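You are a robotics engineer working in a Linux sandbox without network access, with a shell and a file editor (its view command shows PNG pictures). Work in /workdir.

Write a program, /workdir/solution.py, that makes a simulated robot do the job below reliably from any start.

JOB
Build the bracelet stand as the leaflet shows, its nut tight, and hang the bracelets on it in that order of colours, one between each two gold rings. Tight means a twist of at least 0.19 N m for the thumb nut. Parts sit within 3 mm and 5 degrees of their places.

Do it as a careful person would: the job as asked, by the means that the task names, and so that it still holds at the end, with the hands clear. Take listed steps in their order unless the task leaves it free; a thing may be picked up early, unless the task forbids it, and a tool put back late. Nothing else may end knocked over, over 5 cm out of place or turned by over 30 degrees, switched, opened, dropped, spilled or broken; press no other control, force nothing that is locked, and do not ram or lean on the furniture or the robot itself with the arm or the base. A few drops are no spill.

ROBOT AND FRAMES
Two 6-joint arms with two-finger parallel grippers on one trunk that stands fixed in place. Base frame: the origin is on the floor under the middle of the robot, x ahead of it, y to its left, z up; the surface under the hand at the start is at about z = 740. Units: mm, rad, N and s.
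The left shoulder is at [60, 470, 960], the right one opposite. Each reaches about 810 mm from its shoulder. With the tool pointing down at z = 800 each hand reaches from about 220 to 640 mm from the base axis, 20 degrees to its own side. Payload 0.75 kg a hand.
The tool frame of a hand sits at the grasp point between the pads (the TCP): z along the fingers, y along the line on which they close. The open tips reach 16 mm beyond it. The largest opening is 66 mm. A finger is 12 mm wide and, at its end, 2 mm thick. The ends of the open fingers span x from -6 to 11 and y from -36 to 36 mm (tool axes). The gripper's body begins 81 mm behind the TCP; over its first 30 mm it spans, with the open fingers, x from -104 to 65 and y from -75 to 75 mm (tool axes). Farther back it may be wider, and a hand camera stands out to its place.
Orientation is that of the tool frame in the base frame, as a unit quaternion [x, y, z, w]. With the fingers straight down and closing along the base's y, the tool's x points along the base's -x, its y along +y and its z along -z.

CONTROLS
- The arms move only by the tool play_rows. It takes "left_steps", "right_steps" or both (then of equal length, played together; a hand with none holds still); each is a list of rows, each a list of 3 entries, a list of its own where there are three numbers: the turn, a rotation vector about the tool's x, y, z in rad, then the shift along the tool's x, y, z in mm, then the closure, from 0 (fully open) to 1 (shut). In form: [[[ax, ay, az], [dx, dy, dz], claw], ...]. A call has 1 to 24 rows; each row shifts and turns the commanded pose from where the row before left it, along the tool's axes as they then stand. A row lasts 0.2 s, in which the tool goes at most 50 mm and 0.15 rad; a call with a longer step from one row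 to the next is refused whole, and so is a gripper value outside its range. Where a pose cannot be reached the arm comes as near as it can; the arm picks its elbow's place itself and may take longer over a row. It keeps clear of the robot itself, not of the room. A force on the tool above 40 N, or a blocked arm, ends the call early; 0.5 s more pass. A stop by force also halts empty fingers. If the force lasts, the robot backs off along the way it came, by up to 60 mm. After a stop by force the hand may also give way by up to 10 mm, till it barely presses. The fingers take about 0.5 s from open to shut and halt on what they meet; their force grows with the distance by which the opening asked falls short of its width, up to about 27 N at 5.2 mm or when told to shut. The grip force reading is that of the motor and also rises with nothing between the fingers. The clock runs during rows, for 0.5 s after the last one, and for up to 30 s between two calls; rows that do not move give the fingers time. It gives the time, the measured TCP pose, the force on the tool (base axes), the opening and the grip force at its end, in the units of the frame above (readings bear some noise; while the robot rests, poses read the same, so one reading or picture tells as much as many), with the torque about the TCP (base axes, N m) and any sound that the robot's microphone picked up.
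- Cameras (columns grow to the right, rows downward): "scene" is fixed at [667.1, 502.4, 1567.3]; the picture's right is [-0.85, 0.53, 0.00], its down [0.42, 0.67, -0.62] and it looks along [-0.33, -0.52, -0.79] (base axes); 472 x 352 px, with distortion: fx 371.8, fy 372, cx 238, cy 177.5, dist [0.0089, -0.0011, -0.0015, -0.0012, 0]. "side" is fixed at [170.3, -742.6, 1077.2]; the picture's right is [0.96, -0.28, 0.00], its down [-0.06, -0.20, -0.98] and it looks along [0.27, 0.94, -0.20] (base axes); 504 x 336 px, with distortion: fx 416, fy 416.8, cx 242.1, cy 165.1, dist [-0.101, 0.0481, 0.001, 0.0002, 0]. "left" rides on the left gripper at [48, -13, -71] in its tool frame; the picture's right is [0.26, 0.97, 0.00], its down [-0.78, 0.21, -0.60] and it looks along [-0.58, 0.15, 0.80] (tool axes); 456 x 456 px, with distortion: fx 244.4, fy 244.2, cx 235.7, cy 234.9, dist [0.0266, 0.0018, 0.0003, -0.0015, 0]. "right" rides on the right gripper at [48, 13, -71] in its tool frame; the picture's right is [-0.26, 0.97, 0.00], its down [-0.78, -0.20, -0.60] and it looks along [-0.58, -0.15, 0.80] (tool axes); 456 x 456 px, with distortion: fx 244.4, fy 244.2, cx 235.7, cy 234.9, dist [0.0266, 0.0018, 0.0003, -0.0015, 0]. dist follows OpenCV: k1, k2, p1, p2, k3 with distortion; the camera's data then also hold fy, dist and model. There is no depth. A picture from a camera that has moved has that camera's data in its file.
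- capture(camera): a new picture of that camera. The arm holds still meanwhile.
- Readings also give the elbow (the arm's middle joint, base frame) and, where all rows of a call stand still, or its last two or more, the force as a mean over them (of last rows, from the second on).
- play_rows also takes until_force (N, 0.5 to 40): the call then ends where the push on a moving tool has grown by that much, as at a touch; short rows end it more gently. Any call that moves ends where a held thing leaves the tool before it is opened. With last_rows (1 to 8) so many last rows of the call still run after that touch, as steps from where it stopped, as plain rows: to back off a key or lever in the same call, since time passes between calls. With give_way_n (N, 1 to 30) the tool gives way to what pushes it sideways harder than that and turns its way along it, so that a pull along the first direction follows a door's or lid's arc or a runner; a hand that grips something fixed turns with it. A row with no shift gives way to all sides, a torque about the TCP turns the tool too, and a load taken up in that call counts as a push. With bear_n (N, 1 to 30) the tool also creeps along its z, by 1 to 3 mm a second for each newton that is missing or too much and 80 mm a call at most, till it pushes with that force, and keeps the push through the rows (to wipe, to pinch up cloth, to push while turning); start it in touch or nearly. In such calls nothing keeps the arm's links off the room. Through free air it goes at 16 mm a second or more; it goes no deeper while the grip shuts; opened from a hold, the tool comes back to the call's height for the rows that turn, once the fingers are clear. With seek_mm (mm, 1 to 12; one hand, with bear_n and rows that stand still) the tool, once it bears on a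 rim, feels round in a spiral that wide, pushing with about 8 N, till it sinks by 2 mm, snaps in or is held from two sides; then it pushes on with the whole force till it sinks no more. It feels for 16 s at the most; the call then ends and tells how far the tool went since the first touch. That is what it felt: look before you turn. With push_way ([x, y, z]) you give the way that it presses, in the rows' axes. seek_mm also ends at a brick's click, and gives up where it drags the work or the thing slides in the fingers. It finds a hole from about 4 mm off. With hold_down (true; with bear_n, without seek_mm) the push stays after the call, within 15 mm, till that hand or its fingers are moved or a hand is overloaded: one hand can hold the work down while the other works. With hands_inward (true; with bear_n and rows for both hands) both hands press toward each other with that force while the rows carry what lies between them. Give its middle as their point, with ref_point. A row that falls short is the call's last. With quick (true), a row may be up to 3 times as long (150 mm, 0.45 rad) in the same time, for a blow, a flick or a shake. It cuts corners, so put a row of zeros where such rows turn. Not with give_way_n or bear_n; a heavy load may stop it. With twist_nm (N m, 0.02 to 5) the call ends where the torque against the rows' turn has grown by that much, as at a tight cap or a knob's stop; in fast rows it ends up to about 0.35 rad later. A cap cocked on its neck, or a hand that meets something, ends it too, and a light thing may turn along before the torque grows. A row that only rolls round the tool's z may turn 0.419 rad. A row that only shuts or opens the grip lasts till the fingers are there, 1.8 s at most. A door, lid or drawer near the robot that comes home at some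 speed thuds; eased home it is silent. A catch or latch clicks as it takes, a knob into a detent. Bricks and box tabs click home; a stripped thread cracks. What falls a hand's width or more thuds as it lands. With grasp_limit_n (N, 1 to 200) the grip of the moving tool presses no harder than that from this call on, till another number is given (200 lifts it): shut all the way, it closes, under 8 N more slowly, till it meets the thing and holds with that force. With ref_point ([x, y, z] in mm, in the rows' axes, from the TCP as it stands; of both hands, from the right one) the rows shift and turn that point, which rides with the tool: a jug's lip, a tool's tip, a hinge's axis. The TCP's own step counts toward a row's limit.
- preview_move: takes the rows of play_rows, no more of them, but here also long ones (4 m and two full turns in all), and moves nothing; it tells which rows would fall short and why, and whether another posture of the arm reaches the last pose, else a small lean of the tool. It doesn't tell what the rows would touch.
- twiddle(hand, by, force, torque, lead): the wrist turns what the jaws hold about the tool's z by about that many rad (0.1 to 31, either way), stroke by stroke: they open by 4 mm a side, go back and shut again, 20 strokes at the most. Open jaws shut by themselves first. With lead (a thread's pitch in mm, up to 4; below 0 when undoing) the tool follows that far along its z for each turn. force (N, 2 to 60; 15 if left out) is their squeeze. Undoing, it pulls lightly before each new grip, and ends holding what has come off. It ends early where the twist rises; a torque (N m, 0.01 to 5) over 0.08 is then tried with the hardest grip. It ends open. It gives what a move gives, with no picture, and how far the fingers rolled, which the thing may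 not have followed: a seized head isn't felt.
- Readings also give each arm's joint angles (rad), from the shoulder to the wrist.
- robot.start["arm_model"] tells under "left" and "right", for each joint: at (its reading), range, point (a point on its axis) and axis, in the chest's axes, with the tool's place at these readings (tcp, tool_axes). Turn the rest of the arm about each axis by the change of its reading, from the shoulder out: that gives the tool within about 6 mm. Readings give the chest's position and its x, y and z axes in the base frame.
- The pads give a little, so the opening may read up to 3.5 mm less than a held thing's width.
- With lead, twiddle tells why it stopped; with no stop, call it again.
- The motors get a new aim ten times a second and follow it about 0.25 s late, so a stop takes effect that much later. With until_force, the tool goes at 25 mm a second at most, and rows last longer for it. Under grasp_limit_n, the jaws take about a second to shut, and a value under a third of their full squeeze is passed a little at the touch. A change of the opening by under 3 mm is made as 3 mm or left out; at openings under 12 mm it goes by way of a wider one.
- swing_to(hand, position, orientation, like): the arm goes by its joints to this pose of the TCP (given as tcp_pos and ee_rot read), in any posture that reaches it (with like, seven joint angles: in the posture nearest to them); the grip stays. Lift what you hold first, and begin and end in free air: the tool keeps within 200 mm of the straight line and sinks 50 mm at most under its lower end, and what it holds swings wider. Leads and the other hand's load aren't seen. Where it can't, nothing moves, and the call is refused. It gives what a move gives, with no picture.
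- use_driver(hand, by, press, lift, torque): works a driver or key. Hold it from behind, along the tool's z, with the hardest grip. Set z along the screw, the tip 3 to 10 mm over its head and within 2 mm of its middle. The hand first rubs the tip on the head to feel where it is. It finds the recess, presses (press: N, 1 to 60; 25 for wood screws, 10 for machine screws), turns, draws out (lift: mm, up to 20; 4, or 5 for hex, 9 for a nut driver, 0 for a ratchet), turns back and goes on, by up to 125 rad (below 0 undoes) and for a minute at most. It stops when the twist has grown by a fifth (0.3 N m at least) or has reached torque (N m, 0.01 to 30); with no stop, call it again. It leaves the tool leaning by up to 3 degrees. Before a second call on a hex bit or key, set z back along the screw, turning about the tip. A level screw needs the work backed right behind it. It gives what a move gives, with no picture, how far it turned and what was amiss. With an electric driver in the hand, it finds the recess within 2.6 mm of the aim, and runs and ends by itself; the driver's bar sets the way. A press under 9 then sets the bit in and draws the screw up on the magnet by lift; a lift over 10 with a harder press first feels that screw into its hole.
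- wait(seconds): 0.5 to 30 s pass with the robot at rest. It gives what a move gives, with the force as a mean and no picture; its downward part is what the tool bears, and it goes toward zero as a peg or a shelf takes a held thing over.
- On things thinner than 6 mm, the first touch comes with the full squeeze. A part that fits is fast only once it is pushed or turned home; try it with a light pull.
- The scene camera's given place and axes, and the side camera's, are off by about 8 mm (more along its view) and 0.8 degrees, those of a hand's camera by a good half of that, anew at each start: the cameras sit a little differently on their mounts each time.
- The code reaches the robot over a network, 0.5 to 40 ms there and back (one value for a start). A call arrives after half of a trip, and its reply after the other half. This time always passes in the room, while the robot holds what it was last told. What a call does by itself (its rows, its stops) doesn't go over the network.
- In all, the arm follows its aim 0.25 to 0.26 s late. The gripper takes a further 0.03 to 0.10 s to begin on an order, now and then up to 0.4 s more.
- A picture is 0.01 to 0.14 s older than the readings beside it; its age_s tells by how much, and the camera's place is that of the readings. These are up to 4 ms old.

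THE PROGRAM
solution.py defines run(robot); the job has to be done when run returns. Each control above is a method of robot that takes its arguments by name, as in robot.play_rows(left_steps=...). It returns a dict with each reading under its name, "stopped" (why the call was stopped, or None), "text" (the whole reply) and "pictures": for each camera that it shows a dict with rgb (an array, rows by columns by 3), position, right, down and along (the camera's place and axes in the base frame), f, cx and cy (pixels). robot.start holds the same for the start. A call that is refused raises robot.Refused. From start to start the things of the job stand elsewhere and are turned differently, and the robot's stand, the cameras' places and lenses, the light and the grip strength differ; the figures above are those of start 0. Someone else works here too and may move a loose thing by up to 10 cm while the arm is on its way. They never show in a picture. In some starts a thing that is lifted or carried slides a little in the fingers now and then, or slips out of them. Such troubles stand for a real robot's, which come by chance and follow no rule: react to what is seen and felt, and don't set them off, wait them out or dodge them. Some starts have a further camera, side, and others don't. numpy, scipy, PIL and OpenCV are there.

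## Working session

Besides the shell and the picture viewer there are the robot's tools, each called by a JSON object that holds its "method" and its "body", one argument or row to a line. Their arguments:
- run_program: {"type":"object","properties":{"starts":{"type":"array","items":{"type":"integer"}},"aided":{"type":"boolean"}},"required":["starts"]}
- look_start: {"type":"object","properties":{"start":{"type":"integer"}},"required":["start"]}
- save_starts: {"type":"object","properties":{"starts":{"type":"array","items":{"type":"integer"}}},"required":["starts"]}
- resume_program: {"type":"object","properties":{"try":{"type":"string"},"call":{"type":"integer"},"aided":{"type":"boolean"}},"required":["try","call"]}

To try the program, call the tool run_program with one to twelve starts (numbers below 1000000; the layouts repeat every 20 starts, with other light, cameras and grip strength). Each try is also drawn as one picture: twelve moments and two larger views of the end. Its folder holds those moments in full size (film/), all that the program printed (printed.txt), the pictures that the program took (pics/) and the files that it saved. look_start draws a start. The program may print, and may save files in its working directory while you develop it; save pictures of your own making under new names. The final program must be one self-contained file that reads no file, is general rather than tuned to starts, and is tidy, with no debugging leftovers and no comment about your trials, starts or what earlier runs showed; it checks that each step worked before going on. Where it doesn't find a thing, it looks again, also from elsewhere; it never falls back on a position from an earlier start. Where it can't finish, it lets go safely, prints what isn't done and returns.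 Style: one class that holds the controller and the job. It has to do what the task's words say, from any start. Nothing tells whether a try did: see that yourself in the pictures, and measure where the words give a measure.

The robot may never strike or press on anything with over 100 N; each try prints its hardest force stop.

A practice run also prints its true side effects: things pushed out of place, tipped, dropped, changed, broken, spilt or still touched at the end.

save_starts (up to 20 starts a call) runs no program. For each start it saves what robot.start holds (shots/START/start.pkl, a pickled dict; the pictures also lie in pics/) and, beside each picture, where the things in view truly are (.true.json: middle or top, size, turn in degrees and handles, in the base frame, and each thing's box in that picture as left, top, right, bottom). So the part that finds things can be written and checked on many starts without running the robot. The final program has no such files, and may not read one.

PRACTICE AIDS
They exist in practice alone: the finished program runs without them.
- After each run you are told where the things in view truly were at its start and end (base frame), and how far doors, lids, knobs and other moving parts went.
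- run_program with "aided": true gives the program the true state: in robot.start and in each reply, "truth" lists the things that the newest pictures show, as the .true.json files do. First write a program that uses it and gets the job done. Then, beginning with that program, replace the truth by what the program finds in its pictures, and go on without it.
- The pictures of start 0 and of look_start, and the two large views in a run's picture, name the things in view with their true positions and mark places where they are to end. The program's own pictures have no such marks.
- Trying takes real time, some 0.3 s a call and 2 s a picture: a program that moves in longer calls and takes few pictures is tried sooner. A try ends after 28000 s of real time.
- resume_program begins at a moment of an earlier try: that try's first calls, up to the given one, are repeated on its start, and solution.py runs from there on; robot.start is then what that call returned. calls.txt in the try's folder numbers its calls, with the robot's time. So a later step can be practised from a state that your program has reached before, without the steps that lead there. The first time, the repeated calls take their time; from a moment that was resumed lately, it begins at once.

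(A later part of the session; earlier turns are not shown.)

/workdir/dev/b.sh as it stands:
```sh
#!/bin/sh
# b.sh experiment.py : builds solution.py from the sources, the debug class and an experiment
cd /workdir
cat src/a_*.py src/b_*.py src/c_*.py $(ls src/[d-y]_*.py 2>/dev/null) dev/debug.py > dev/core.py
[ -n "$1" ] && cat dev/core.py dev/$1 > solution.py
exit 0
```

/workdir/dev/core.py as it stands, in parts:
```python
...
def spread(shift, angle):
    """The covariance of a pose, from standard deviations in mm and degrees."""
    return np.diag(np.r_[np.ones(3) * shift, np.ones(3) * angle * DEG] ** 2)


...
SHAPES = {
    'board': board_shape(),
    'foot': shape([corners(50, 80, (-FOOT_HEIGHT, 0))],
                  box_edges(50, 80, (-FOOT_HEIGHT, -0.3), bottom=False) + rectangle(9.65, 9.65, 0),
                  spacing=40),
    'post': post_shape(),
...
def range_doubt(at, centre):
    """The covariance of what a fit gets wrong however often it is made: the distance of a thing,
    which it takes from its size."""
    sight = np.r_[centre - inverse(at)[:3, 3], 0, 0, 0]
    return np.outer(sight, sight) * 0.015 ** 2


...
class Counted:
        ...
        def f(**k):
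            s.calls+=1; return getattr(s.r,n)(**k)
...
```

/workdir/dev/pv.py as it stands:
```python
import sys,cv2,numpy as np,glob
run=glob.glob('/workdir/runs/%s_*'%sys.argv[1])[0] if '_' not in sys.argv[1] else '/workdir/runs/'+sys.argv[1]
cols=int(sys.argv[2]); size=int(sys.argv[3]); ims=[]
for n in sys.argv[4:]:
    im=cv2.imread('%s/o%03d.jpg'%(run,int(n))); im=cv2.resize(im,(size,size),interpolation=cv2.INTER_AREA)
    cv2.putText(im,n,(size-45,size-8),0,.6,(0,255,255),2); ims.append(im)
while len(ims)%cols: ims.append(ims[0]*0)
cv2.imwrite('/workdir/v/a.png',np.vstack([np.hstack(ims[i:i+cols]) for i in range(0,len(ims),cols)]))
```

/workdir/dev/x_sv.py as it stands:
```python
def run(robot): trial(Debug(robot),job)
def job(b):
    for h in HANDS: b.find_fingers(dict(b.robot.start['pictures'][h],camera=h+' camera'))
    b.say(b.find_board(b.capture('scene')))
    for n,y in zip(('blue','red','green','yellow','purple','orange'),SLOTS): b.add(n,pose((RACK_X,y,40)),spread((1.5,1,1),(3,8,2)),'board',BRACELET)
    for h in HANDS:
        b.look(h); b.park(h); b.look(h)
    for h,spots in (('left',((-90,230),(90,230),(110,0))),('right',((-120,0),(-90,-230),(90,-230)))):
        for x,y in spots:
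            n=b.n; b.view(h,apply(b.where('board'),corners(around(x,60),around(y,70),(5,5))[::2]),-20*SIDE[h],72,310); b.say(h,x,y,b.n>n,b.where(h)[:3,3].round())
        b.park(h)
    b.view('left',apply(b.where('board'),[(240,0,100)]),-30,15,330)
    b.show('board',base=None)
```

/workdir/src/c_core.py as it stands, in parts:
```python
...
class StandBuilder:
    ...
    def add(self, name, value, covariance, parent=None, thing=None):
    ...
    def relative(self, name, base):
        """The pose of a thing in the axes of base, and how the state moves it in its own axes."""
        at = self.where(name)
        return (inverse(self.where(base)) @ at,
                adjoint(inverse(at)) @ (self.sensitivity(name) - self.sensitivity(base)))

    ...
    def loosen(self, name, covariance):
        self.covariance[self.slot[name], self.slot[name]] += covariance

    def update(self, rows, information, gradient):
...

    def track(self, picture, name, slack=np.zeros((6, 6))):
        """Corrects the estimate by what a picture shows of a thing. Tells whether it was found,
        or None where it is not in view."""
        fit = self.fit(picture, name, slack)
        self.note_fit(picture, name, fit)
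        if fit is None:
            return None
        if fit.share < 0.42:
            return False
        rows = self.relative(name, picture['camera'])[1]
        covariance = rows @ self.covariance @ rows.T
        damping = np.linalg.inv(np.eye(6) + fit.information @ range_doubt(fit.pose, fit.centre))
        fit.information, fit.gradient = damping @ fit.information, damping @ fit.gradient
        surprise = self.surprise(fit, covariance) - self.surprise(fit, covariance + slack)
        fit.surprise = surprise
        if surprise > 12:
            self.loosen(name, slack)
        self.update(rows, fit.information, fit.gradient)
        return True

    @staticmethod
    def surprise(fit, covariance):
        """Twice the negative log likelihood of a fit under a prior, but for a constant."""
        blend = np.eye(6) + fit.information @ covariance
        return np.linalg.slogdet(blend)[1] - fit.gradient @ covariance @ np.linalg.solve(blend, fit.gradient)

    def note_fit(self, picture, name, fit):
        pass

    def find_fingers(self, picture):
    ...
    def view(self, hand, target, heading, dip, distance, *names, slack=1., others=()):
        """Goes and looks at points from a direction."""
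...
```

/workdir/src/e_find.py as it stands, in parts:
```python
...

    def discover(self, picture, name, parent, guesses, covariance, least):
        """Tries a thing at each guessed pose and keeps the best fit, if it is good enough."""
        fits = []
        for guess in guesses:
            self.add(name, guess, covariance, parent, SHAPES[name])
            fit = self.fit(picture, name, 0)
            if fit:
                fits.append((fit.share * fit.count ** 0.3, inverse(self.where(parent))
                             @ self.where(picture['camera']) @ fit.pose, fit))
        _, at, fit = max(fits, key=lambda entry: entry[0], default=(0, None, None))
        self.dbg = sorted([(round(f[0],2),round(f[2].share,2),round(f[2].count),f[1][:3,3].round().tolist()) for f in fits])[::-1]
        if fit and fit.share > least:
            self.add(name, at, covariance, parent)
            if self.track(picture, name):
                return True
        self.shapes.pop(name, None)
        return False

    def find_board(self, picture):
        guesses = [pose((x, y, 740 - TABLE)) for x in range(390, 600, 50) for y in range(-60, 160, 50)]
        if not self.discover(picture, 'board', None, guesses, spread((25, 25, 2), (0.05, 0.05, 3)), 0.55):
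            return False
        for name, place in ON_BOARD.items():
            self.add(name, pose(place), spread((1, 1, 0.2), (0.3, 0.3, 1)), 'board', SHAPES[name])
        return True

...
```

View /workdir/v/a.png

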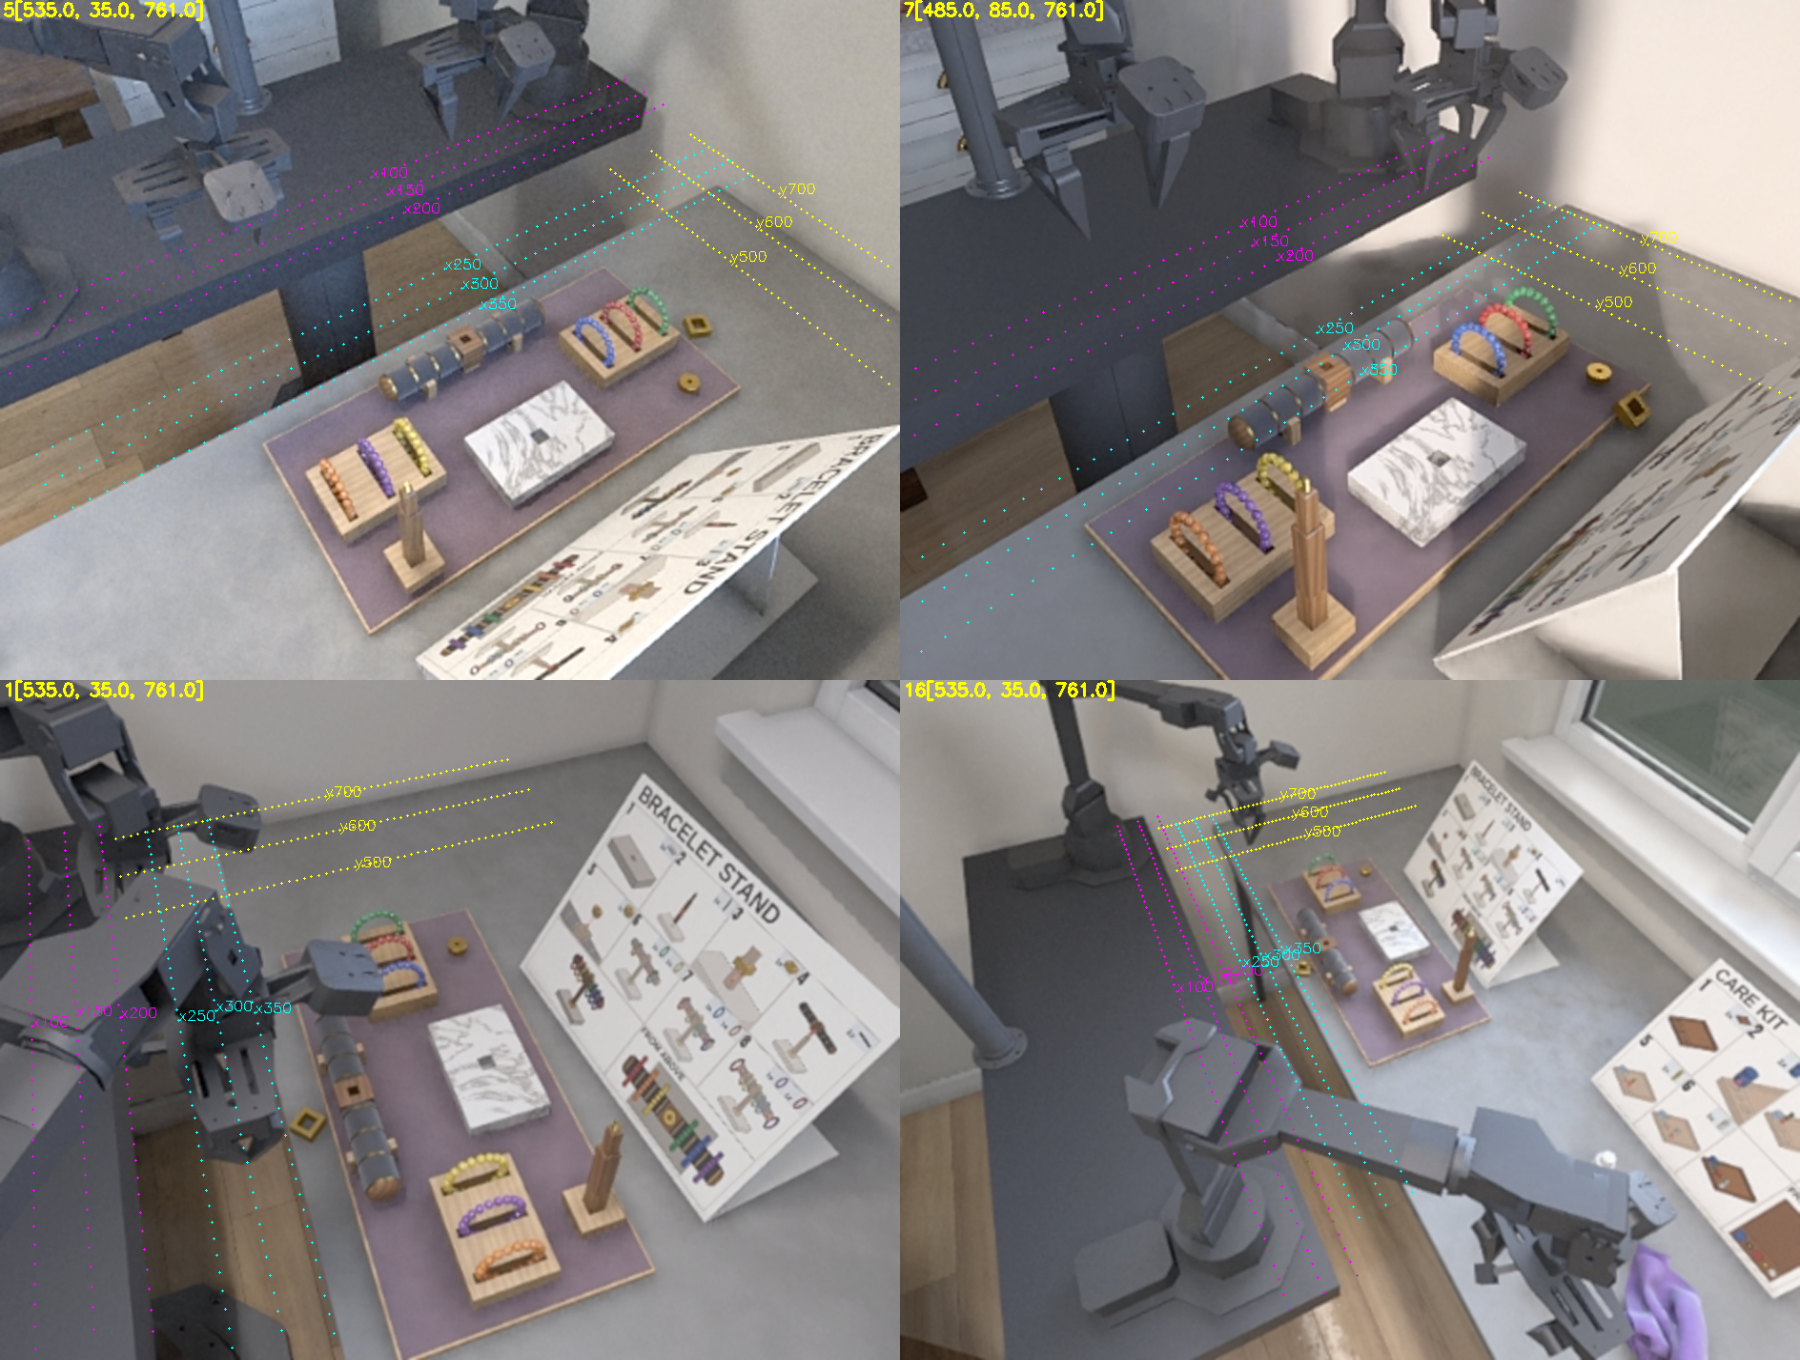

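```bash
cd /workdir; python3 - <<'EOF'
s=open('src/e_find.py').read()
a=s.index("    def discover("); b=s.index("    def find_board")
s=s[:a]+'''    def discover(self, picture, name, parent, guesses, covariance, least):
        """Tries a thing at each guessed pose and keeps the best fit, if its share is above least."""
        fits = []
        for guess in guesses:
            self.add(name, guess, covariance, parent, SHAPES[name])
            fits.append((guess, self.fit(picture, name, 0)))
        self.dbg = sorted([(round(f.share * f.count ** 0.3,2),round(f.share,2),round(f.count),g[:3,3].round().tolist()) for g,f in fits if f])[::-1]
        fits = [(guess, fit) for guess, fit in fits if fit and fit.share > least]
        self.shapes.pop(name, None)
        if fits:
            guess, fit = max(fits, key=lambda pair: pair[1].share * pair[1].count ** 0.3)
            self.add(name, guess, covariance, parent, SHAPES[name])
            self.take_in(picture, name, fit)
        return bool(fits)

'''+s[b:]
s=s.replace("spread((25, 25, 2), (0.05, 0.05, 3))","spread((35, 35, 2), (0.05, 0.05, 3))")
open('src/e_find.py','w').write(s)
s=open('src/c_core.py').read()
a=s.index("    def track(self"); b=s.index("    @staticmethod\n    def surprise")
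s=s[:a]+'''    def track(self, picture, name, slack=0):
        """Corrects the estimate by what a picture shows of a thing. Tells whether it was found,
        or None where it is not in view."""
        fit = self.fit(picture, name, slack)
        self.note_fit(picture, name, fit)
        if fit and fit.share > 0.42:
            self.take_in(picture, name, fit, slack)
        return fit and bool(fit.share > 0.42)

    def take_in(self, picture, name, fit, slack=0):
        """Updates the estimate by a fit. If the fit surprises, the thing has moved by its slack."""
        rows = self.relative(name, picture['camera'])[1]
        covariance = rows @ self.covariance @ rows.T
        damping = np.linalg.inv(np.eye(6) + fit.information @ range_doubt(fit.pose, fit.centre))
        fit.information, fit.gradient = damping @ fit.information, damping @ fit.gradient
        fit.surprise = self.surprise(fit, covariance) - self.surprise(fit, covariance + slack)
        if fit.surprise > 12:
            self.loosen(name, slack)
        self.update(rows, fit.information, fit.gradient)

'''+s[b:]
open('src/c_core.py','w').write(s)
EOF
sed -i 's/corners(around(x,60),around(y,70),(5,5))\[::2\]),-20\*SIDE\[h\],72,310)/corners(around(x,45),around(y,60),(85,85))[::2]),-20*SIDE[h],72,220,"post")/' dev/x_sv.py
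sed -i 's/\[(240,0,100)\]),-30,15,330/[(240,0,100)]),-20,25,330,"post"/' dev/x_sv.py
dev/b.sh x_sv.py
```

```text
(no output)
```

{"method": "run_program", "body": {
  "starts": [16],
  "aided": true
}}

```text
start 16: the program ran to its end; ended at 69 s after 27 calls; force stops 0; side effects: none; picture: runs/020_start16/film.png
truly, at the start (base frame, mm): square post middle [638.0, -175.0, 846.0], turned -90.0 degrees; square sleeve middle [371.0, 32.0, 748.0], turned 61.0 degrees; velvet bar middle [430.0, 35.0, 780.0], turned -90.0 degrees; bead bracelet middle [527.0, 230.0, 792.0], turned -178.0 degrees; bead bracelet middle [527.0, -210.0, 792.0], turned -178.0 degrees; bead bracelet middle [527.0, -110.0, 792.0], turned -178.0 degrees; bead bracelet middle [527.0, 280.0, 792.0], turned -178.0 degrees; bead bracelet middle [527.0, 180.0, 792.0], turned -178.0 degrees; bead bracelet middle [527.0, -160.0, 792.0], turned -178.0 degrees; thumb nut middle [635.0, 260.0, 760.0], turned 90.0 degrees; bracelet board middle [535.0, 35.0, 761.0], turned -90.0 degrees; oil vial middle [545.0, -645.0, 774.0], turned -90.0 degrees; marble foot middle [595.0, 35.0, 765.0], turned -90.0 degrees
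truly, at the end (base frame, mm): square post middle [638.0, -175.0, 846.0], turned -90.0 degrees; square sleeve middle [371.0, 32.0, 748.0], turned 61.0 degrees; velvet bar middle [430.0, 35.0, 780.0], turned -90.0 degrees; bead bracelet middle [527.0, 230.0, 792.0], turned -178.0 degrees; bead bracelet middle [527.0, -210.0, 792.0], turned -178.0 degrees; bead bracelet middle [527.0, -110.0, 792.0], turned -178.0 degrees; bead bracelet middle [527.0, 280.0, 792.0], turned -178.0 degrees; bead bracelet middle [527.0, 180.0, 792.0], turned -178.0 degrees; bead bracelet middle [527.0, -160.0, 792.0], turned -178.0 degrees; thumb nut middle [635.0, 260.0, 760.0], turned 90.0 degrees; marble foot middle [595.0, 35.0, 765.0], turned -90.0 degrees; bracelet board middle [535.0, 35.0, 761.0], turned -90.0 degrees; bracelet stand leaflet middle [818.0, 26.0, 873.0], turned -94.0 degrees
[   0.0] True
[  21.8] left -90 230 True [431. 258. 985.]
[  26.0] left 90 230 True [585. 269. 976.]
[  26.0] left 110 0 False [585. 269. 976.]
[  43.4] right -120 0 True [388.  24. 973.]
[  47.6] right -90 -230 True [ 432. -193.  975.]
[  52.1] right 90 -230 True [ 587. -204.  973.]
[  68.7] board in None [537.0, 26.93, 753.13, 0.02, 0.02, -0.6] sd [0.98, 1.38, 1.31, 0.05, 0.05, 0.11]
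cpu 4.935137767
```

```bash
cd /workdir; grep pic runs/020_start16/log.txt | cut -c1-100; cd dev; python3 pv.py 020 4 456 3 5 6 7 8 9 10 11
```

```text
[   0.0]   pic 1 scene 
[   0.0]   pic 2 left  board:0.74/136/0 foot:0.93/35/-2
[   7.7]   pic 3 left  board:0.80/145/0
[   7.7]   pic 4 right 
[  16.3]   pic 5 right board:0.75/96/0
[  21.8]   pic 6 left  board:0.65/154/0 foot:0.91/50/-5
[  26.0]   pic 7 left  board:0.83/149/0 foot:0.87/52/-8
[  43.4]   pic 8 right board:0.60/128/0 foot:0.85/36/-5
[  47.6]   pic 9 right board:0.60/154/0 foot:0.84/40/3 post:0.56/40/-2
[  52.1]   pic 10 right board:0.71/132/0 foot:0.85/60/-8 post:0.54/45/-6
[  68.7]   pic 11 left  
```

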